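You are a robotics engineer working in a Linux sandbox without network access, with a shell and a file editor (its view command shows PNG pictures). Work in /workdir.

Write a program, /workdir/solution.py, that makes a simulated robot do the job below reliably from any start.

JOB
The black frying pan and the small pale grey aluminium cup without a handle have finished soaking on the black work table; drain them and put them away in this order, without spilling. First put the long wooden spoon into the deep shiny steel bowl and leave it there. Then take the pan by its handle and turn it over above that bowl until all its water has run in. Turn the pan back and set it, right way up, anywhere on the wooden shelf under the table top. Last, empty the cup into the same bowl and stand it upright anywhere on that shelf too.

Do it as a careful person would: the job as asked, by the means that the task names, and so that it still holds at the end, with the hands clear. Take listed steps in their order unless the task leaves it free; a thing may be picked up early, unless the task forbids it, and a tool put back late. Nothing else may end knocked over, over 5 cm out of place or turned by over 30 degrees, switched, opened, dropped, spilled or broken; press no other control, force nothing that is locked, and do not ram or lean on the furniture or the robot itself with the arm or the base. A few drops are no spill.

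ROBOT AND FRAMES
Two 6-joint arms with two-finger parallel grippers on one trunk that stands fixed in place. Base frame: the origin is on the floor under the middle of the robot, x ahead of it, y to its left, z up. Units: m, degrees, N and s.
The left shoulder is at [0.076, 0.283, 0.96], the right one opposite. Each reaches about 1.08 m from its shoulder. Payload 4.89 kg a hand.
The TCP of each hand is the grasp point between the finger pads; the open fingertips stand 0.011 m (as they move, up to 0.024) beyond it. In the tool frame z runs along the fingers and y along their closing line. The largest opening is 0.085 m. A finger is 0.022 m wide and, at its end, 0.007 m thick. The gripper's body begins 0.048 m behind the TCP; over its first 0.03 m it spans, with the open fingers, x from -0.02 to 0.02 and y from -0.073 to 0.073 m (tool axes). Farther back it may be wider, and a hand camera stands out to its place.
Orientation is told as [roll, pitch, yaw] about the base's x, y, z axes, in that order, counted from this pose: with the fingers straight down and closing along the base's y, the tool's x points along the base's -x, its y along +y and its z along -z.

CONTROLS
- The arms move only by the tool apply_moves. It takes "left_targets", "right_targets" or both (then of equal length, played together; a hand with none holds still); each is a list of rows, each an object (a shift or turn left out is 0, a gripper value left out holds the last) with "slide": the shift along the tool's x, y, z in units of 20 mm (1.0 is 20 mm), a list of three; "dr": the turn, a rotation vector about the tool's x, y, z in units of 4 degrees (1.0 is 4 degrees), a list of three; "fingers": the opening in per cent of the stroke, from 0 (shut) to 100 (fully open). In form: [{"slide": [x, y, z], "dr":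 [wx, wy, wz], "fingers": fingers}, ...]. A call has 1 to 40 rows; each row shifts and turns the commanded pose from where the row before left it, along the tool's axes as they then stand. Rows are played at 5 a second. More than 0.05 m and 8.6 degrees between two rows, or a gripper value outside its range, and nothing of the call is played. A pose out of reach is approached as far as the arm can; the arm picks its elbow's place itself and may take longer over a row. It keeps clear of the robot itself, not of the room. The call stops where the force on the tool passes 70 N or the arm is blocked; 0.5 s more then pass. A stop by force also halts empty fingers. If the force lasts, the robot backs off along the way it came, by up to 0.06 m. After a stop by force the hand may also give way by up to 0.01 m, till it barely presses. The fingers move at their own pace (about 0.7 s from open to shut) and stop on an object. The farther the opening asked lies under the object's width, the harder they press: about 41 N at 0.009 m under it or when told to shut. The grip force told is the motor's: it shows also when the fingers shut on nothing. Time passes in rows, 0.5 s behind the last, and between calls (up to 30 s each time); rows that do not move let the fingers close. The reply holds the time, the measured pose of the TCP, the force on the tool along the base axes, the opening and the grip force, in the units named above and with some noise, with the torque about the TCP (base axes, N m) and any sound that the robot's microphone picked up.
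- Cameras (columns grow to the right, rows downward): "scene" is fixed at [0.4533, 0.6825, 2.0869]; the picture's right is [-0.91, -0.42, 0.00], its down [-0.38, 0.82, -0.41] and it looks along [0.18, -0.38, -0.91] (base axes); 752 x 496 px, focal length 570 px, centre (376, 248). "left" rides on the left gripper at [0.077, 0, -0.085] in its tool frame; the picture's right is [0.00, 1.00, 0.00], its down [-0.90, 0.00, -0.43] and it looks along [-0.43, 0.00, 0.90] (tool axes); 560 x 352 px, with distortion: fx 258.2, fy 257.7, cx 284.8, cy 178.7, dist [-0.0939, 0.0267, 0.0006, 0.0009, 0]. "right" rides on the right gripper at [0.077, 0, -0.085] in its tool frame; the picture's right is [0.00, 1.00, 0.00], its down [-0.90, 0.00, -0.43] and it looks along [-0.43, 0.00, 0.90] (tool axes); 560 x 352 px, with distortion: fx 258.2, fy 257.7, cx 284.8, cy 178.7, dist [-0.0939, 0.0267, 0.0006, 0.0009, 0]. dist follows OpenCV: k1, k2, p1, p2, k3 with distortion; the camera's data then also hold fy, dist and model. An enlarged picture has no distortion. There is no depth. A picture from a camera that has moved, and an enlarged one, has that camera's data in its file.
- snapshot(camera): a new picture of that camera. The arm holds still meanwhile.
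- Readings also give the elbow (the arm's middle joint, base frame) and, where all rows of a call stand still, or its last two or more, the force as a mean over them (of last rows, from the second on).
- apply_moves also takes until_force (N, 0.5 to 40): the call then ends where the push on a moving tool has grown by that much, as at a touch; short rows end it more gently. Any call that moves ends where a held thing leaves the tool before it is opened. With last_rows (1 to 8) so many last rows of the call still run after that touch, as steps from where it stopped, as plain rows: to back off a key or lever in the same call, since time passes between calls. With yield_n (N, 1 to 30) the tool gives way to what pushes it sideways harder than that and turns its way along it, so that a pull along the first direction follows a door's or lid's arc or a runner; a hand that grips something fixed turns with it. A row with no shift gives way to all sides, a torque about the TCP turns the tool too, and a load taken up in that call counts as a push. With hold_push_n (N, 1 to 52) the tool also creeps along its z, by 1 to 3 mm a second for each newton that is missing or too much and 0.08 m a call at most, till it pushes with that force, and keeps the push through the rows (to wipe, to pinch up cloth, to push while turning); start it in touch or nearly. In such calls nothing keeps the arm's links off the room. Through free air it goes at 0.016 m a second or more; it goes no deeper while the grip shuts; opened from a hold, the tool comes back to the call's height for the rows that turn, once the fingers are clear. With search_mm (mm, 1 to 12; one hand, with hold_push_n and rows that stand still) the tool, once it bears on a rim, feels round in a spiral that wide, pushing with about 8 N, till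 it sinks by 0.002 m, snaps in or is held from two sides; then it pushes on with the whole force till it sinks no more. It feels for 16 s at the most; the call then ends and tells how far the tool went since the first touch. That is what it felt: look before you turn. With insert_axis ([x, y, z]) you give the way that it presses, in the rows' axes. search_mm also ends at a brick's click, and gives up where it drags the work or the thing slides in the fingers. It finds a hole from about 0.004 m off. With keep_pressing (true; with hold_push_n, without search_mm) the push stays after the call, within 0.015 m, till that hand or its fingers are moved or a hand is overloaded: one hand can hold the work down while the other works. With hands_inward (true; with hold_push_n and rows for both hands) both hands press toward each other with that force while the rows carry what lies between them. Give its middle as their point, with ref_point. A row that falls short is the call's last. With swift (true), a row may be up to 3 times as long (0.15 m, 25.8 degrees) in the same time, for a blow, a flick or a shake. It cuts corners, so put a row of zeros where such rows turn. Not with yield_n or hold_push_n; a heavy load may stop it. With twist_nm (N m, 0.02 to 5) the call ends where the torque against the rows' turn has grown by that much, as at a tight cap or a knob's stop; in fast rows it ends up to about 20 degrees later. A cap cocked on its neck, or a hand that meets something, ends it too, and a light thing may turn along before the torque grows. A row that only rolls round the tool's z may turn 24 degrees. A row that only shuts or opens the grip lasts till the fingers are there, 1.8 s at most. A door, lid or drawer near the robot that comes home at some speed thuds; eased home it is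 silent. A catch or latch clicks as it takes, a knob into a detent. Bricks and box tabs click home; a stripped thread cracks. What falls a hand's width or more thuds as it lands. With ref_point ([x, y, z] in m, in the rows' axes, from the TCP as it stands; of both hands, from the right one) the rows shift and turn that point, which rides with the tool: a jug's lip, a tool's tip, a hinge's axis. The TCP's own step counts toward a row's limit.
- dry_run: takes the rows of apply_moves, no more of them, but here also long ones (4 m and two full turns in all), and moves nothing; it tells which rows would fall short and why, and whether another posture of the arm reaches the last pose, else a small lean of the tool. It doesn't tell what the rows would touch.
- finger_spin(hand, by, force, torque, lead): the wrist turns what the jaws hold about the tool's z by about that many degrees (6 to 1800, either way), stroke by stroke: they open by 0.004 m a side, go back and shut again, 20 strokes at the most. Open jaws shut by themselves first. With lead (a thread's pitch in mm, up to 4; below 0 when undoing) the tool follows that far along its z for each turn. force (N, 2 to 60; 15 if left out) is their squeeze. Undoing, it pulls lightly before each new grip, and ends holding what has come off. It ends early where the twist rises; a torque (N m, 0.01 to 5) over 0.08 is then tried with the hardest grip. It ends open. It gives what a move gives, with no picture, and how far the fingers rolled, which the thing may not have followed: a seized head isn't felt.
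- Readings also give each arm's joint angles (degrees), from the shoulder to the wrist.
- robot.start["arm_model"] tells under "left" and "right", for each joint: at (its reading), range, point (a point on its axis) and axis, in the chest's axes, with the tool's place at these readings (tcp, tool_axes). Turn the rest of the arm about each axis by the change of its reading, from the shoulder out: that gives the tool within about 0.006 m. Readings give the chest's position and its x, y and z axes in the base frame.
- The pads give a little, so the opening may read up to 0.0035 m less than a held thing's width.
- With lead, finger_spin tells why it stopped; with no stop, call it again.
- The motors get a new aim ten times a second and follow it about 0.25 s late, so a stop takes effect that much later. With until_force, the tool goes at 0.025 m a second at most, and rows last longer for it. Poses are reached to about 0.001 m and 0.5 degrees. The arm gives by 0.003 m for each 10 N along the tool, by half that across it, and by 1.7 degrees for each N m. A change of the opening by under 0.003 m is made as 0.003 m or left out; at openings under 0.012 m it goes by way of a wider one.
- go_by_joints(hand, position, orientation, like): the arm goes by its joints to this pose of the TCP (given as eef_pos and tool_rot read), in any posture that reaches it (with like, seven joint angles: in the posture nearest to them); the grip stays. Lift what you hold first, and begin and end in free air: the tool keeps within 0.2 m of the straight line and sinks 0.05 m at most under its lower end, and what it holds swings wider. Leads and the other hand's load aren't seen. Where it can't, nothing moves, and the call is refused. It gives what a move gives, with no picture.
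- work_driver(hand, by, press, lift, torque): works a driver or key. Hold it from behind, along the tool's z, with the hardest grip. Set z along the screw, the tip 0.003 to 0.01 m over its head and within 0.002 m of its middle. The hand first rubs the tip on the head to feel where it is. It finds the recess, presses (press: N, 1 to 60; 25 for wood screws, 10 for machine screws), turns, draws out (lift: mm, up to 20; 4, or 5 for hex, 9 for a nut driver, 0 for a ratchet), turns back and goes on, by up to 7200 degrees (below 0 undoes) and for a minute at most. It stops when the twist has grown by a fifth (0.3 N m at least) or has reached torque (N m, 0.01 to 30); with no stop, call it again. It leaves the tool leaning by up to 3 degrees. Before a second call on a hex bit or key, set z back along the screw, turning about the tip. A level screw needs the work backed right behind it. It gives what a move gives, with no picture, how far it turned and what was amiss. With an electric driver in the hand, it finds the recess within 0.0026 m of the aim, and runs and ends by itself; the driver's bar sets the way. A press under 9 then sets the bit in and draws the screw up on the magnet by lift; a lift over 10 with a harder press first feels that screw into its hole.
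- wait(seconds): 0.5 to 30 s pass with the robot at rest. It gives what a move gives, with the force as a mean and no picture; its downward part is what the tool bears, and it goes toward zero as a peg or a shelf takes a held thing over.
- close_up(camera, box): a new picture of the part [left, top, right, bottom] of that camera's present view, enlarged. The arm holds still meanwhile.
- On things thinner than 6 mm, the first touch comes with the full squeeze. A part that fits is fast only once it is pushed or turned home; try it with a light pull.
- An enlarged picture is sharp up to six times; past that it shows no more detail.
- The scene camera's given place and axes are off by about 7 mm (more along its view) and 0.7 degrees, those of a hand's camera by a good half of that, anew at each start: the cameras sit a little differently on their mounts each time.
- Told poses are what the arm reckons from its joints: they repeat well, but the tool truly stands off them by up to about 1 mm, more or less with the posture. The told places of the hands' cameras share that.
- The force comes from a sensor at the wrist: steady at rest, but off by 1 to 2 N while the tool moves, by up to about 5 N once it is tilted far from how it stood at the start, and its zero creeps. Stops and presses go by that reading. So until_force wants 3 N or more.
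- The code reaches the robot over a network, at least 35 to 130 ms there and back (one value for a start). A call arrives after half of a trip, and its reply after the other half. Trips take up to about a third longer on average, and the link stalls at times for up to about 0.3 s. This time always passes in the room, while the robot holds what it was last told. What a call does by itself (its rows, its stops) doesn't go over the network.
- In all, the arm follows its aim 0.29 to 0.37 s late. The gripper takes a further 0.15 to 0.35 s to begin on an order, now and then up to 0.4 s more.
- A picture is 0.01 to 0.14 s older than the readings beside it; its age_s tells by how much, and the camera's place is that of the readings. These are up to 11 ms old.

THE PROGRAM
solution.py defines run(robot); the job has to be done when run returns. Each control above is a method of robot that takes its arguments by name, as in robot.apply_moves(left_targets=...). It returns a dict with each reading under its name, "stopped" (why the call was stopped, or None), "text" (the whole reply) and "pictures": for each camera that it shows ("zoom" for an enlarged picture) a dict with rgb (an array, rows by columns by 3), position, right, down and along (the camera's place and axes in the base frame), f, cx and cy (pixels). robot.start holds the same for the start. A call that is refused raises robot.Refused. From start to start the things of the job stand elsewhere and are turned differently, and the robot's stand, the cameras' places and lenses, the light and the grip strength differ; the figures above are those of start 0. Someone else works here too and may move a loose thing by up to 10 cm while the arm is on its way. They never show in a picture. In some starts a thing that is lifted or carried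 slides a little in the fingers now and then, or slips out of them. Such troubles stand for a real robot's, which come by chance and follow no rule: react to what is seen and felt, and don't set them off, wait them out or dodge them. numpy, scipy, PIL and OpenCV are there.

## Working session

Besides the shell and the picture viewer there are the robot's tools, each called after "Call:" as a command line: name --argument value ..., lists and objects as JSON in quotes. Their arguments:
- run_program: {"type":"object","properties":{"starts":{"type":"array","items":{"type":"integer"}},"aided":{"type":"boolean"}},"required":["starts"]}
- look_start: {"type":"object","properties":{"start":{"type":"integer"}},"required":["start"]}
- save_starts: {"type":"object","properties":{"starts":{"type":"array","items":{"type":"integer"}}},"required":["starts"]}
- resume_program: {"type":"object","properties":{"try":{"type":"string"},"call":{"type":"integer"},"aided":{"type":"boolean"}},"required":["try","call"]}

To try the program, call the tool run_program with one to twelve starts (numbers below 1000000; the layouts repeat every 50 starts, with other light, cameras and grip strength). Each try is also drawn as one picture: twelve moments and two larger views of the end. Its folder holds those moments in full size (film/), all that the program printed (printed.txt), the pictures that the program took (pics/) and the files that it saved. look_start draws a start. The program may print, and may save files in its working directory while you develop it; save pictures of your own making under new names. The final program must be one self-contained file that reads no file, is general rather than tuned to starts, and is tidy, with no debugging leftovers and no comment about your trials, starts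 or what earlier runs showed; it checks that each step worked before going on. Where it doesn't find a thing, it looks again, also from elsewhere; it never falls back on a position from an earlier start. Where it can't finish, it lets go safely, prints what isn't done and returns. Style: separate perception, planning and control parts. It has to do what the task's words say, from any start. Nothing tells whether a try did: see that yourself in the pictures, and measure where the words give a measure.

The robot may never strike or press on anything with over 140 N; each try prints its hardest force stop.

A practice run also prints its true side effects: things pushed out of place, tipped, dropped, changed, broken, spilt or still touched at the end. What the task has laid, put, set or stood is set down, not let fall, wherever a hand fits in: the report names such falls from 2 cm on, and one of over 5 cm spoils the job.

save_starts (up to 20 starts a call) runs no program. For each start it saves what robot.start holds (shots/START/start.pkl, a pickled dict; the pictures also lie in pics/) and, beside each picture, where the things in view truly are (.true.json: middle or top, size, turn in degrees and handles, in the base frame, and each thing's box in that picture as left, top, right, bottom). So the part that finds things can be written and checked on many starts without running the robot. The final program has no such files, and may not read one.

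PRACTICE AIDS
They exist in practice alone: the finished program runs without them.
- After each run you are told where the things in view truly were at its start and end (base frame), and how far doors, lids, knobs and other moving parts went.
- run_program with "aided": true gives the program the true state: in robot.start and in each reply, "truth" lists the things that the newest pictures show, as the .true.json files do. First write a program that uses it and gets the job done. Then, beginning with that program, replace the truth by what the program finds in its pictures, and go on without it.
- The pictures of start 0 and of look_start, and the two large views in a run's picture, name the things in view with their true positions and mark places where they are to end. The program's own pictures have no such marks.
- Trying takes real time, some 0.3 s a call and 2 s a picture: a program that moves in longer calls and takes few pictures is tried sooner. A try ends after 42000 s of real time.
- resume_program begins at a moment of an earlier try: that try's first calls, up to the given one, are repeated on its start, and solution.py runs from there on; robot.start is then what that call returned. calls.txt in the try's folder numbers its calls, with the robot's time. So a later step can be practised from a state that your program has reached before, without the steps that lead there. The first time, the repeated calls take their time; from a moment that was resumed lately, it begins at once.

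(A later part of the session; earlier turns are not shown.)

```bash
cd /workdir; cat src/d_plan.py
```

```text
# ================================================================================================
# Planning: grips and motions. A grip is the tool's pose in the frame of the thing it holds.
# ================================================================================================
TIGHT, NEEDED, AMPLE = 0.004, 0.008, 0.04
STAND_OFF, OVER_HANDLE, OVER_SPOT = 0.07, 0.15, 0.05
# How far the corners of a path may shift and turn, relative to each other.
LEVEL, ANY_WAY = np.array([1, 1, 1, 200, 0, 0]), np.array([1, 1, 1, 200, 100, 100])
SPOON_BALANCE, SPOON_RISE, OVER_SPOON = 0.135, 0.14, 0.13
SPOON_LEAN, SPOON_REST = 50.0, 41.5
# By tilt: how high the lip must be over the bowl's rim for the vessel and the hands to clear it,
# and after how many seconds each tilt is reached, so that the water runs in a thin, even stream.
LIP_OVER_BOWL = {PAN: PchipInterpolator((0, 20, 40, 55, 80, 140), (0.078, 0.056, 0.037, 0.041, 0.06, 0.07)),
                 CUP: PchipInterpolator((0, 45, 60, 90, 140), (0.1, 0.07, 0.062, 0.048, 0.048))}
TILT_TIMES = {PAN: ((0, 10, 20, 26, 36, 60, 140), (0, 1.8, 5, 6.6, 8.4, 11, 17)),
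              CUP: ((0, 20, 50, 85, 140), (0, 1.4, 3.4, 5.6, 8.2))}


def least(margins, only=None):
    return min(room.min() for parts, room in margins.items() if only is None or only in parts)


def easing(margins):
    """A row for each kind of margin along a way. A tight start doesn't count against the way out of it."""
    rows = np.array(list(margins.values()))
    return rows + np.maximum(0.012 - rows[:, :1], 0) * np.maximum(np.linspace(1, -3, rows.shape[1]), 0)


def best(what, options, margin, cost=lambda option: 0.0, needed=NEEDED, ample=AMPLE):
    """The option that leaves most room, up to an ample margin, at least cost."""
    chosen, score = None, -np.inf
    for option in sorted(options, key=cost):
        if ample - cost(option) <= score:
            break
        room = margin(option)
        if room >= needed and min(room, ample) - cost(option) > score:
            chosen, score = option, min(room, ample) - cost(option)
    if chosen is None:
        raise Trouble(f'there is no room to {what}')
    return chosen


def eased(what, sketches, freedom, margins):
    """The corners of a way that leaves room: the most promising sketch, with its inner corners shifted as needed."""
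    def rooms(corners):
        return easing(margins(corners))

    def lack(corners):
        return np.maximum(AMPLE - rooms(corners), 0).ravel()

    def roomy(corners, wanted):
        """Whether the way leaves this much, as far as its ends allow."""
        rows = rooms(corners)
        fractions = np.linspace(0, 1, rows.shape[1])
        ends = np.minimum(rows[:, :1] + 0.06 * fractions, rows[:, -1:] + 0.06 * fractions[::-1])
        allowed = np.minimum(ends, rows[:, [0, -1]].max(1)[:, None]) - 0.003
        return rows.min() > NEEDED and np.all(rows > np.minimum(wanted, allowed))

    def shifted(values, corners):
        return corners + np.pad(values.reshape(len(corners) - 2, -1) * freedom, ((1, 1), (0, 0)))
    results = []
    for corners in sorted(np.array(sketches, float), key=lambda corners: np.sum(lack(corners) ** 2))[:3]:
        if not roomy(corners, 0.032):
            values = least_squares(lambda values: np.r_[lack(shifted(values, corners)) ** 1.5, 0.004 * values],
                                   np.zeros(corners[1:-1].size), x_scale=0.05, max_nfev=20, ftol=0.01).x
            corners = shifted(values, corners)
        if roomy(corners, 0.022):
            return corners
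        results.append(corners)
    return best(what, results, lambda corners: rooms(corners).min(), lambda corners: np.sum(lack(corners) ** 2), TIGHT)


def spoon_grips(spoon):
    """From above at its point of balance, so that it has no urge to swing, with the fingertips clear of the table."""
    tools = [spoon @ shift(SPOON_BALANCE) @ turn(Y, lean) @ turn(Z, flip) @ FINGERS_DOWN @ shift(z=-0.006)
             for lean, flip in product((25, 10), (180, 0))]
    return [inverse(spoon) @ tool @ shift(z=min(0, place(tool)[2] - TABLE_TOP - 0.028)) for tool in tools]


def pan_pinch(lean):
    """From above on the handle. It can't bear the pan, but slides and turns it on the table."""
    return shift(*handle_point(0.18)) @ turn(Y, -lean) @ turn(Z, 180) @ FINGERS_DOWN


def handle_grip(reach, slant, roll=0.0):
    handle = shift(*handle_point(reach)) @ turn(Y, -HANDLE_SLOPE)
    return handle @ turn(X, roll) @ turn(Z, slant) @ turn(Y, -90) @ turn(Z, -90) @ shift(z=-0.005)


# The left hand bears the pan at its neck. The right one holds the handle's end down, with its pads set off to where
# that end strives. Its jaws hold best from above and below, and reach farther from the sides.
PAN_GRIPS = [{LEFT: handle_grip(0.175, -73), RIGHT: handle_grip(0.297, slant, roll) @ shift(-0.003)}
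             for slant, roll in ((-5, 0), (25, 90))]
# From the side, camera on top, where the cup's wall is steep and still narrow enough for the jaws.
CUP_GRIP = shift(z=0.045 - CUP.height) @ turn(Y, -75) @ turn(Z, 180) @ FINGERS_DOWN @ shift(z=-0.005)


def cup_pinch(angle, flip):
    """From above on the cup's wall."""
    return turn(Z, angle) @ shift(CUP.radius - 0.002) @ turn(Y, 7) @ turn(Z, 90 + flip) @ FINGERS_DOWN @ shift(z=0.004)


def looking(target, distance, way, dip, roll=180.0):
    """Tool pose whose camera has the target in the part of its picture that the fingers leave free."""
    camera = shift(*target) @ turn(Z, way - 90) @ turn(X, -90 - dip) @ shift(z=-distance) @ turn(Z, roll) @ turn(X, -9)
    return camera @ inverse(CAMERA)


def spoon_in_bowl(bowl, angle, lean):
    """The spoon with its tip just over the bowl's bottom."""
    return shift(*place(bowl)) @ turn(Z, angle) @ shift(-0.032, 0, 0.012 - BOWL.height) @ turn(Y, -lean)


def pan_in_hands(pan, hands_then, hands_now):
    """Where the pan is now, by how the line through both hands has shifted and turned since they gripped it."""
    carried = hands_now[LEFT] @ inverse(hands_then[LEFT])
    pivot = place(hands_now[LEFT])
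    twist = np.cross(unit(place(carried @ hands_then[RIGHT]) - pivot), unit(place(hands_now[RIGHT]) - pivot))
    return shift(*pivot) @ spin(twist) @ shift(*-pivot) @ carried @ pan


@dataclass(frozen=True)
class Pour:
    """A vessel's turn about its lip, which stays low over the bowl's middle."""
    vessel: Vessel
    lip: float       # the way from the lip to the vessel's middle, counted from its heading
    first: float     # its heading while level
    last: float      # its heading from a tilt of 120 degrees on
    tilt: float      # the farthest tilt

    def poses(self, bowl, tilts):
        tilts = np.asarray(tilts, float)
        way = np.interp(tilts, (0, 120), (self.first, self.last)) + self.lip
        lip = shift(*place(bowl)) @ turn(Z, way) @ shift(0.005, 0, LIP_OVER_BOWL[self.vessel](tilts))
        return lip @ turn(Y, -tilts) @ shift(self.vessel.radius) @ turn(Z, -self.lip)

    def way_back(self, bowl):
        """Path back to level. It runs higher, as the vessel may have slipped down meanwhile."""
        return lambda parts: shift(z=np.minimum(0.12 * parts, 0.04)) @ self.poses(bowl, self.tilt * (1 - parts))

    def tilts(self, rate):
        """The tilts at this many steps a second, with a gentle start and end."""
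        angles, times = TILT_TIMES[self.vessel]
        tilts = PchipInterpolator(times, angles)(np.arange(0, np.interp(self.tilt, angles, times), 1 / rate))
        return gaussian_filter1d(np.r_[[0.0] * 3, tilts, [self.tilt] * 5], 1.5, mode='nearest')


class Planner:
    """Chooses among ways to do each step by the room that they leave."""

    def __init__(self, start, hands):
        self.arms = {side: ArmModel(start, side) for side in BOTH}
        self.room = Room(self.arms, hands)
        self.hands, self.edge, self.shelf, self.pan_grips = hands, None, None, None

    @contextmanager
    def wrist_flipped(self):
        """Plan for the left arm's other posture, in which its camera stays on top of a level hand."""
        before, self.arms[LEFT].flipped = self.arms[LEFT].flipped, True
        try:
            yield
        finally:
            self.arms[LEFT].flipped = before

    def carrying_margins(self, vessel, grips, poses, ignore=(), load_ignores=()):
        load = carry_points(poses, body(vessel) if len(grips) > 1 else outline(vessel))
        return self.room.margins({side: poses @ grip for side, grip in grips.items()},
                                 load, (vessel.name, *ignore), load_ignores)

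    def transit(self, side, goal, load=None, ignore=()):
        """Motion with evenly turning joints: over the things or round the table's edge, well clear of the other arm."""
        arm, start = self.arms[side], self.hands[side]

        def margins(corners):
            poses = arm.tool_poses(sampled(curve(corners), 30))
            rooms = self.room.margins({side: poses}, None if load is None else carry_points(poses, load), ignore)
            return {**rooms, BOTH: 0.4 * rooms[BOTH] + 0.004}
        ways = [[moved(start, rise * Z), moved(goal, rise * Z)] for rise in (0.0, 0.1, 0.2)]
        if min(place(start)[2], place(goal)[2]) < TABLE_TOP:
            ways += [[moved(pose, [self.edge - 0.12 - place(pose)[0], aside, 0.05]) for pose in (start, goal)]
                     for aside in (0.0, 0.2, -0.2)]
        sketches = [[arm.joints(pose[None])[0] for pose in (start, *way, goal)] for way in ways]
        line = curve(eased(f'move the {side} arm', sketches, 150.0, margins))
        return {side: lambda fractions: arm.tool_poses(line(fractions))}

    def viewpoints(self, side, target, distance, dips=(75, 55)):
        """Poses to look at a place from, the nearest first and each from another side."""
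        arm = self.arms[side]
        now, rated = arm.joints(self.hands[side][None]), []
        for way, dip, roll in product(range(-90, 91, 30), dips, range(0, 360, 45)):
            pose = looking(target, distance, way, dip, roll)[None]
            sight = np.linspace(place(pose[0] @ CAMERA), target, 20)
            if self.room.margin({side: pose}) > 0.025 and self.room.obstacles['table'](sight).min() > 0.01:
                rated.append((np.linalg.norm(arm.joints(pose) - now) + 2 * abs(dip - dips[0]), way, pose[0]))
        while rated:
            _, way, pose = min(rated, key=lambda entry: entry[0])
            rated = [entry for entry in rated if abs(entry[1] - way) > 45]
            yield pose

    def lookout(self, bowl):
        """Pose from which the right hand watches the bowl, out of the left arm's way."""
        def pose(option):
            return looking(place(bowl) - 0.05 * Y, *option)
        return pose(best('watch the bowl', product((0.58, 0.68), (75, 60), (44, 36), (180, 135, 225)),
                         lambda option: self.room.margin({RIGHT: pose(option)[None]}),
                         lambda option: 0.02 * option[0] - 1e-4 * (option[1] + option[2] - abs(option[3] - 180) / 9)))

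    def route(self, what, vessel, grips, sketches, freedom, load_ignores):
        """Path of a carried vessel."""
        return rounded(eased(what, sketches, freedom, lambda corners: self.carrying_margins(
            vessel, grips, sampled(rounded(corners), 6 * len(corners)), (), load_ignores)))

    def pour_margins(self, pour, grips, bowl):
        poses = np.concatenate([pour.poses(bowl, np.linspace(0, pour.tilt, 12)), sampled(pour.way_back(bowl), 7)[1:]])
        if pour.vessel is PAN:
            poses = np.concatenate([[moved(poses[0], OVER_SPOON * Z)], poses])
        with self.wrist_flipped():
            return self.carrying_margins(pour.vessel, grips, poses, ('pan',), ('bowl',))

    def pan_pour(self, grips, bowl, needed=TIGHT):
        """The lip lies between the pan's nose and its side; the nearer the nose, the less the grips bear."""
        options = [Pour(PAN, *values) for values in product((53, 57, 61), (225, 235, 245), (285, 298, 310), (132, 120, 105))]
        return best('turn the pan over', options, lambda pour: least(self.pour_margins(pour, grips, bowl)),
                    lambda pour: pour.lip * 6e-4 - pour.tilt * 4e-4 + (pour.last - pour.first) * 5e-5, needed, 0.016)

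    def choose_pan_grips(self, places):
        """The surest grips with which there is room to lift the pan, turn it over and stand it on the shelf."""
        for needed, self.pan_grips in product((NEEDED, TIGHT), PAN_GRIPS):
            with suppress(Trouble):
                self.pan_goal(places, needed)
                self.pan_pour(self.pan_grips, places[BOWL], needed)
                with self.wrist_flipped():
                    return self.shelf_spot(PAN, self.pan_grips, needed)
        raise Trouble('there is no room to handle the pan')

    def spoon_place(self, spoon, grips, places):
        """One of the grips, and the way that the spoon is to lean in the bowl: out of the pan's way and not over the cup."""
        bowl, free = places[BOWL], {}
        pour, (pinch, slide) = self.pan_pour(self.pan_grips, bowl), self.pan_slide(places)
        for angle in np.arange(20.0, 91, 10):
            self.room.add_spoon(spoon_in_bowl(bowl, angle, SPOON_REST))
            rooms = (self.pour_margins(pour, self.pan_grips, bowl), self.sliding_margins(pinch, slide),
                     self.lifting_margins(slide([1])[0]))
            free[angle] = min(*(least(margins, 'spoon') for margins in rooms),
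                              0.01 + self.room.obstacles['spoon'](place(places[CUP]) + 0.1 * Z) / 4)
        del self.room.obstacles['spoon']

        def margin(option):
            ends, grip = (spoon, spoon_in_bowl(bowl, option[1], SPOON_LEAN)), grips[option[0]]
            poses = np.array([spoon @ grip @ shift(z=-SPOON_RISE),
                              *(moved(end, rise * Z) @ grip for end in ends for rise in (0, SPOON_RISE))])
            return min(self.room.margin({LEFT: poses}, ignore=('pan', 'bowl', 'table', 'low things')), free[option[1]])
        number, angle = best('lean the spoon in the bowl', product(range(len(grips)), free), margin,
                             lambda option: abs(option[1] - 50) * 1e-4 + option[0] * 2e-3, ample=0.025)
        return grips[number], angle

    def lifting_margins(self, pan):
        """Room for both hands to come at the handle of a pan that stands here, and to raise it."""
        poses = shift(z=np.array([0, 0.05, 0.1, 0.15])) @ pan
        moves = {side: np.concatenate([[pan @ grip @ shift(z=-STAND_OFF)], poses @ grip])
                 for side, grip in self.pan_grips.items()}
        with self.wrist_flipped():
            return self.room.margins(moves, carry_points(np.concatenate([[pan], poses]), outline(PAN)), ('pan',), ('table',))

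    def sliding_margins(self, pinch, path):
        return self.carrying_margins(PAN, {LEFT: pinch}, sampled(path, 20), ('low things',), ('table', 'tall things'))

    def pan_goal(self, places, needed=TIGHT):
        """Where both hands can take the pan, as a corner, and how far left it has to go to turn clear of the others."""
        start = corner(places[PAN], -70)
        clear = max(place(places[vessel])[1] + vessel.radius for vessel in (BOWL, CUP))
        turning = max(start[1], clear + HANDLE_END + 0.04) if start[3] > -110 else start[1]

        def margin(goal):
            margins = self.lifting_margins(rounded([goal, goal])([0])[0])
            return min(least(margins), least(margins, 'load') - 0.02)
        goals = [np.array([self.edge + PAN.foot_radius - 0.01, clear + PAN.radius + gap, start[2], angle, 0, 0])
                 for gap in np.arange(0, 0.33, 0.025) for angle in range(-140, -109, 2)]
        return best('turn the pan', goals, margin, lambda goal: abs(goal[1] - turning) * 0.03, needed), turning

    def pan_slide(self, places):
        """Grip and path to slide the pan clear of the bowl and the cup and turn its handle out over the table's edge."""
        start, (goal, turning) = corner(places[PAN], -70), self.pan_goal(places)

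        def at(part, angle):
            return np.array([goal[0], start[1] + part * (turning - start[1]), start[2], angle, 0, 0])
        path = rounded([start, at(0.1, start[3]), at(0.5, start[3] - 12), at(1, min(start[3] - 45, -45)), at(1, -110), goal]
                       if start[3] > -90 else [start, goal])

        def lean_margin(lean):
            above = places[PAN] @ pan_pinch(lean) @ shift(z=-OVER_HANDLE)
            return min(easing(self.sliding_margins(pan_pinch(lean), path)).min(),
                       least(self.room.margins({LEFT: above[None]}), 'joints'))
        lean = best('slide the pan', (11, 20, 30, 40, 0), lean_margin, lambda lean: abs(lean - 11) * 1e-3, TIGHT, 0.025)
        return pan_pinch(lean), path

    def pan_to_bowl(self, grips, start, goal):
        """Level path from just over the table to a place high over the goal, passing above the spoon."""
        start, goal = corner(start, 240), corner(goal, 240)
        up = np.r_[start[:2], goal[2], start[3:]]
        return self.route('carry the pan to the bowl', PAN, grips, [[start, (start + 3 * up) / 4, (up + goal) / 2, goal]],
                          LEVEL, ('table',))

    def shelf_spot(self, vessel, grips, needed=TIGHT):
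        """Where the vessel is to stand on the shelf, as a corner."""
        def margin(spot):
            poses = sampled(rounded([spot, spot + [0, 0, 0.04, 0, 0, 0], spot + [-0.1, 0, 0.05, 0, 0, 0]]), 3)
            leaving = {side: poses[:1] @ grip @ shift(z=-STAND_OFF) for side, grip in grips.items()}
            return min(least(self.carrying_margins(vessel, grips, poses, (), ('shelf',))),
                       self.room.margin(leaving, ignore=(vessel.name,)))
        inset, headings = (0.025, range(204, 236, 3)) if vessel is PAN else (0.045, range(-45, 46, 15))
        x = self.shelf.front + vessel.foot_radius + inset
        spots = [np.array([x, y, SHELF_TOP + vessel.height, angle, 0, 0]) for angle in headings
                 for y in np.arange(self.shelf.right + vessel.radius, self.shelf.left - vessel.radius, 0.015)]
        return best(f'stand the {vessel.name} on the shelf', spots, margin, lambda spot: 0.003 * spot[1], needed)

    def shelf_route(self, vessel, grips, start, spot, gates, freedom):
        """Path from over the bowl through one of the gates before the table's edge to just over the spot on the shelf."""
        start, goal = corner(start, spot[3]), spot + [0, 0, OVER_SPOT, 0, 0, 0]
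        heights = (start[2], TABLE_TOP + 0.03, TABLE_TOP - 0.14)
        sketches = [[start, *(np.insert(gate, 2, z) for z in heights), goal + [-0.2, 0, 0.15, 0, 0, 0],
                     goal + [-0.08, 0, 0.03, 0, 0, 0], goal] for gate in gates]
        return self.route(f'bring the {vessel.name} to the shelf', vessel, grips, sketches, freedom, ())

    def pan_to_shelf(self, grips, start):
        spot = self.shelf_spot(PAN, grips)
        gates = [(self.edge - 0.19, y, angle, -10, -10) for y, angle in ((0.15, 230), (0.3, 245), (0.4, 260), (0.5, 275))]
        return self.shelf_route(PAN, grips, start, spot, gates, ANY_WAY)

    def cup_to_shelf(self, grips, start):
        spot = self.shelf_spot(CUP, grips)
        gates = [(self.edge - 0.11, y, angle, 0, 0) for y, angle in product((-0.1, 0.1, 0.3, 0.6, 0.8), (-60, -20, 20, 60))]
        return self.shelf_route(CUP, grips, start, spot, gates, LEVEL)

    def cup_approach(self, cup):
        """The heading from which the hand has most room to come at the cup, and that room."""
        def margin(angle):
            grasp = shift(*place(cup)) @ turn(Z, angle) @ CUP_GRIP
            poses = np.array([moved(grasp @ shift(z=-0.11), 0.06 * Z), grasp @ shift(z=-0.06), grasp, moved(grasp, 0.1 * Z)])
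            return min(AMPLE, self.room.margin({LEFT: poses}, ignore=('cup', 'table')))
        with self.wrist_flipped():
            angle = max(np.arange(-80.0, 81, 10), key=lambda angle: margin(angle) - abs(angle) * 5e-5)
            return angle, margin(angle)

    def cup_fetch(self, cup, bowl):
        """Pinch for a cup that the hand can't come at from the side, and a place near the table's edge where it can."""
        def spot_margin(spot):
            gap = self.room.distance(carry_points(spot, outline(CUP)), ('table', 'cup'))
            return min(self.cup_approach(spot)[1], gap - 0.03)

        def pinch_margin(pinch):
            poses = np.array([moved(pose, rise * Z) for pose in (cup, spot) for rise in (0, 0.12)]) @ pinch
            return self.room.margin({LEFT: poses}, ignore=('cup', 'low things'))
        spots = [shift(self.edge + 0.1, place(bowl)[1] + aside, place(cup)[2]) @ turn(Z, heading(cup))
                 for aside in (-0.2, -0.26, 0.2, 0.26, 0.32)]
        spot = best('stand the cup in the open', spots, spot_margin, lambda spot: 0.02 * difference(cup, spot)[0])
        pinches = [cup_pinch(*option) for option in product(range(0, 360, 30), (0, 180))]
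        return best('pinch the cup', pinches, pinch_margin), spot

    def cup_pour(self, grips, start, bowl):
        pours = [Pour(CUP, lip, angle, angle, 125) for lip in (-90, 90) for angle in np.arange(-60.0, 61, 15)]
        return best('empty the cup', pours, lambda pour: least(self.pour_margins(pour, grips, bowl)),
                    lambda pour: abs(pour.first - heading(start)) * 5e-5
                    + 0.05 * difference(start, pour.poses(bowl, [0])[0])[0], 0.005, 0.02)

    def cup_route(self, grips, start, goal):
        """Level path over the things on the table."""
        start, goal, height = corner(start), corner(goal, heading(start)), TABLE_TOP + BOWL.height + CUP.height + 0.03
        up, over = (np.r_[end[:2], height, end[3:]] for end in (start, goal))
        sketches = [[start, up, (up + over) / 2 - [back, 0, 0, 0, 0, 0], over, goal] for back in (0.0, 0.12)]
        return self.route('carry the cup', CUP, grips, sketches, LEVEL, ('table',))
```

```bash
cd /workdir; cat src/c_model.py
```

```text
# ================================================================================================
# Planning: the arm and the room
# ================================================================================================
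def dot(a, b):
    return (a * b).sum(-1)


def beads(start, end, radius, count):
    """Spheres (middle, radius) that fill a link."""
    return [(start + (end - start) * k, radius) for k in np.linspace(0, 1, count)]


def joined(links, *names):
    """The spheres of several links as (middles for each pose, radii)."""
    return np.concatenate([links[name][0] for name in names], 1), np.concatenate([links[name][1] for name in names])


def sphere_gap(a, b):
    squares = dot(a[0], a[0])[:, :, None] + dot(b[0], b[0])[:, None] - 2 * a[0] @ np.swapaxes(b[0], 1, 2)
    return (np.sqrt(np.abs(squares)) - a[1][:, None] - b[1]).min((1, 2))


class ArmModel:
    """Closed-form kinematics of an arm (elbow up) and its links as spheres. The right arm mirrors the left."""
    JOINTS = [0, 1, 3, 4, 5, 6]
    GRIPPER = np.array([(0, y * side, z, radius) for side in (1, -1) for y, z, radius
                        in ((0.02, 0, 0.018), (0.028, -0.028, 0.018), (0.044, -0.058, 0.021), (0.042, -0.085, 0.02))]
                       + [(0.08, 0, -0.097, 0.027), (-0.042, 0, -0.102, 0.022)]
                       + [(0, 0, z, 0.04) for z in np.linspace(-0.105, -0.3, 6)])

    def __init__(self, start, side):
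        model = start['arm_model'][LEFT]
        self.flipped = False
        self.mirror = np.diag([1.0, 1.0 if side == LEFT else -1.0, 1.0, 1.0])
        points = np.array(model['point'])[self.JOINTS]
        axes = np.array(model['axis'])[self.JOINTS]
        self.limits = np.array(model['range'])[self.JOINTS]
        self.base = points[0] + start['chest position']
        flat = points - np.outer((points - points[0]) @ axes[1], axes[1])
        self.upper, self.fore = np.linalg.norm(np.diff(flat[1:4], axis=0), axis=1)
        self.aside = (points[0] - points[4]) @ axes[1]
        self.wrist = (points[5] - points[4]) @ axes[4]
        self.hand = np.linalg.norm(points[4] + self.wrist * axes[4] - model['tcp'])

    def frames(self, joints):
        """The arm plane's normal, the elbow, the forearm's end in the wrist's plane, and the wrist's axis."""
        pan, lift, bend, pitch = np.radians(joints[:, :4]).T
        ahead = np.c_[np.cos(pan), -np.sin(pan), 0 * pan]

        def leaning(angle):
            return ahead * np.sin(angle)[:, None] + Z * np.cos(angle)[:, None]
        normal = np.cross(Z, ahead)
        elbow = self.base + self.upper * leaning(lift)
        joint = elbow + self.fore * leaning(lift + bend) - self.aside * normal
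        return normal, elbow, joint, leaning(lift + bend - pitch + np.pi / 2)

    def tool_poses(self, joints):
        normal, _, joint, axis = self.frames(joints)
        swing, roll = np.radians(joints[:, 4:5]), np.radians(joints[:, 5:6])
        along = -normal * np.cos(swing) - np.cross(axis, normal) * np.sin(swing)
        across = -axis * np.cos(roll) + np.cross(along, axis) * np.sin(roll)
        poses = shift(*(joint + self.wrist * axis + self.hand * along).T)
        poses[:, :3, :3] = np.stack([across, np.cross(along, across), along], -1)
        return self.mirror @ poses @ self.mirror

    def joints(self, poses):
        """Joint angles for an array of tool poses; a pose out of reach gets a straight elbow."""
        poses = self.mirror @ poses @ self.mirror
        along, across = poses[:, :3, 2], poses[:, :3, 0]
        reach = place(poses) - self.hand * along - self.base
        azimuth = np.arctan2(reach[:, 1], reach[:, 0])
        azimuth += np.arcsin(np.minimum(self.aside / np.hypot(reach[:, 0], reach[:, 1]), 1))
        ahead = np.c_[np.cos(azimuth), np.sin(azimuth), 0 * azimuth]
        normal = np.cross(Z, ahead)
        swing = np.arccos(np.clip(-dot(along, normal), -0.999999, 0.999999)) * (-1 if self.flipped else 1)
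        axis = np.cross(along, normal) / np.sin(swing)[:, None]
        out, up = dot(reach - self.wrist * axis, ahead), reach[:, 2] - self.wrist * axis[:, 2]
        cosine = (out ** 2 + up ** 2 - self.upper ** 2 - self.fore ** 2) / (2 * self.upper * self.fore)
        bend = np.arccos(np.clip(cosine, -1, 1))
        lift = np.arctan2(out, up) - np.arctan2(self.fore * np.sin(bend), self.upper + self.fore * np.cos(bend))
        pitch = lift + bend + np.pi / 2 - np.arctan2(dot(axis, ahead), axis[:, 2])
        roll = np.arctan2(dot(np.cross(axis, across), along), -dot(axis, across))
        joints = np.degrees(np.c_[-azimuth, lift, bend, pitch, swing, roll])
        middle = self.limits.mean(1)
        joints[0] = (joints[0] - middle + 180) % 360 - 180 + middle
        return np.degrees(np.unwrap(np.radians(joints), axis=0))

    def links(self, joints, poses):
        normal, elbow, joint, axis = (vectors @ self.mirror[:3, :3] for vectors in self.frames(joints))
        fore_end, centre = joint + self.aside * normal, joint + self.wrist * axis
        base = np.broadcast_to(self.base @ self.mirror[:3, :3], elbow.shape)
        links = {
            'base': beads(base, base - 0.14 * Z, 0.07, 3),
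            'upper': beads(base - 0.138 * normal, elbow - 0.138 * normal, 0.055, 7)
            + beads(elbow - 0.16 * normal, elbow + 0.01 * normal, 0.06, 4),
            'fore': beads(elbow, fore_end, 0.042, 9),
            'wrist': beads(fore_end + 0.02 * normal, joint, 0.042, 4) + beads(joint - 0.02 * axis, centre, 0.042, 3),
        }
        links = {name: (np.stack([s[0] for s in spheres], 1), np.array([s[1] for s in spheres]))
                 for name, spheres in links.items()}
        return {**links, 'hand': (carry_points(poses, self.GRIPPER[:, :3]), self.GRIPPER[:, 3])}

    @staticmethod
    def own_room(links, poses):
        """How much nearer the arm may come to itself before the robot keeps it clear."""
        cuff = carry_points(poses, np.array([[0, 0, -0.098]])), np.array([0.077])
        return np.min([sphere_gap(links['hand'], links['fore']), sphere_gap(cuff, links['fore']),
                       sphere_gap(joined(links, 'wrist', 'hand'), joined(links, 'base', 'upper')) - 0.025], axis=0)


def box(low, high):
    """Obstacles are functions that give the distance of points from them."""
    def distance(points):
        out = np.maximum(np.array(low) - points, points - np.array(high))
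        return np.linalg.norm(np.maximum(out, 0), axis=-1) + np.minimum(out.max(-1), 0)
    return distance


def drum(rim, radius):
    """An upright cylinder that ends at the given middle of its rim."""
    def distance(points):
        out = np.stack([np.linalg.norm(points[..., :2] - rim[:2], axis=-1) - radius,
                        np.maximum(points[..., 2] - rim[2], rim[2] - 0.1 - points[..., 2])], -1)
        return np.linalg.norm(np.maximum(out, 0), axis=-1) + np.minimum(out.max(-1), 0)
    return distance


def rod(start, end, radius):
    def distance(points):
        part = np.clip((points - start) @ (end - start) / np.sum((end - start) ** 2), 0, 1)
        return np.linalg.norm(points - start - part[..., None] * (end - start), axis=-1) - radius
    return distance


def body(vessel):
    """Points on the outside of a vessel, in its frame."""
    middle = (vessel.radius + vessel.foot_radius) / 2
    return np.vstack([ring(vessel.radius), ring(middle + 0.005, -vessel.height / 2),
                      ring(vessel.foot_radius, -vessel.height), ring(vessel.foot_radius / 2, -vessel.height, 8)])


def outline(vessel):
    handle = [handle_point(reach) for reach in np.linspace(0.17, HANDLE_END, 5) if vessel is PAN]
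    return np.vstack([body(vessel), *handle])


class Room:
    """What is known to stand about, and how much room a motion of the arms leaves."""
    METRES_PER_DEGREE = 0.002

    def __init__(self, arms, hands):
        self.arms, self.hands = arms, hands
        self.obstacles = {'stand': box([-0.15, -0.53, 0.0], [0.16, 0.53, 0.81])}

    def add_table(self, edge):
        """Only the front strip counts as free: low things stand behind it, and tall ones farther back."""
        self.obstacles['table'] = box([edge, -2, TABLE_TOP - TABLE_THICKNESS], [2, 2, TABLE_TOP])
        self.obstacles['low things'] = box([edge + 0.28, -2, TABLE_TOP], [2, 2, TABLE_TOP + 0.09])
        self.obstacles['tall things'] = box([edge + 0.49, -2, TABLE_TOP], [2, 2, TABLE_TOP + 0.45])

    def add_shelf(self, shelf):
        self.obstacles['shelf'] = box([shelf.front, -2, 0], [2, 2, SHELF_TOP])
        self.obstacles['right leg'] = box([shelf.front - 0.04, -2, 0], [2, shelf.right, TABLE_TOP - 0.08])
        self.obstacles['left leg'] = box([shelf.front - 0.04, shelf.left, 0], [2, 2, TABLE_TOP - 0.08])
        for number, (low, high) in enumerate(shelf.taken):
            self.obstacles[f'shelf thing {number}'] = box([*low, SHELF_TOP], [*high, SHELF_TOP + 0.15])

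    def add_vessel(self, vessel, pose):
        wall = drum(place(pose), vessel.radius)
        handle = rod(*carry_points(pose, np.array([handle_point(PAN.radius), handle_point(HANDLE_END)])), 0.015)
        self.obstacles[vessel.name] = (lambda p: np.minimum(wall(p), handle(p))) if vessel is PAN else wall

    def add_spoon(self, pose):
        self.obstacles['spoon'] = rod(place(pose), place(pose @ shift(SPOON_LENGTH)), SPOON_RADIUS)

    def arm_spheres(self, side):
        poses = self.hands[side][None]
        links = self.arms[side].links(self.arms[side].joints(poses), poses)
        middles, radii = joined(links, 'upper', 'fore', 'wrist', 'hand')
        return middles[0], radii

    def distance(self, points, ignore=()):
        return min(distance(points).min() for name, distance in self.obstacles.items() if name not in ignore)

    def margins(self, moves, load=None, ignore=(), load_ignores=()):
        """Room left by joints, links and load at each step. Moves are tool poses by side; other arms stand still."""
        obstacles = {name: distance for name, distance in self.obstacles.items() if name not in ignore}
        result, links = {}, {}
        for side, arm in self.arms.items():
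            poses = moves.get(side, self.hands[side][None])
            joints = arm.joints(poses)
            links[side] = own = arm.links(joints, poses)
            if side not in moves:
                continue
            to_limit = np.minimum(joints - arm.limits[:, 0], arm.limits[:, 1] - joints).min(1)
            to_singular = np.minimum(90 - np.abs(np.abs(joints[:, 4]) - 90), joints[:, 2]) - 10
            result[side, 'joints'] = np.minimum(to_limit, to_singular) * self.METRES_PER_DEGREE
            result[side, 'itself'] = arm.own_room(own, poses)
            points, radii = joined(own, 'upper', 'fore', 'wrist', 'hand')
            for name, distance in obstacles.items():
                result[side, name] = (distance(points) - radii).min(1)
        result[LEFT, RIGHT] = sphere_gap(*(joined(own, *own) for own in links.values())) - 0.008
        if load is not None:
            for name in obstacles.keys() - set(load_ignores):
                result['load', name] = obstacles[name](load).min(1)
            for side, own in links.items():
                parts = joined(own, 'base', 'upper', 'fore', *(() if side in moves else ('wrist', 'hand')))
                result['load', side] = sphere_gap((load[:, ::2], np.zeros(load[:, ::2].shape[1])), parts)
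        return result

    def margin(self, moves, load=None, ignore=(), load_ignores=()):
        return least(self.margins(moves, load, ignore, load_ignores))
```

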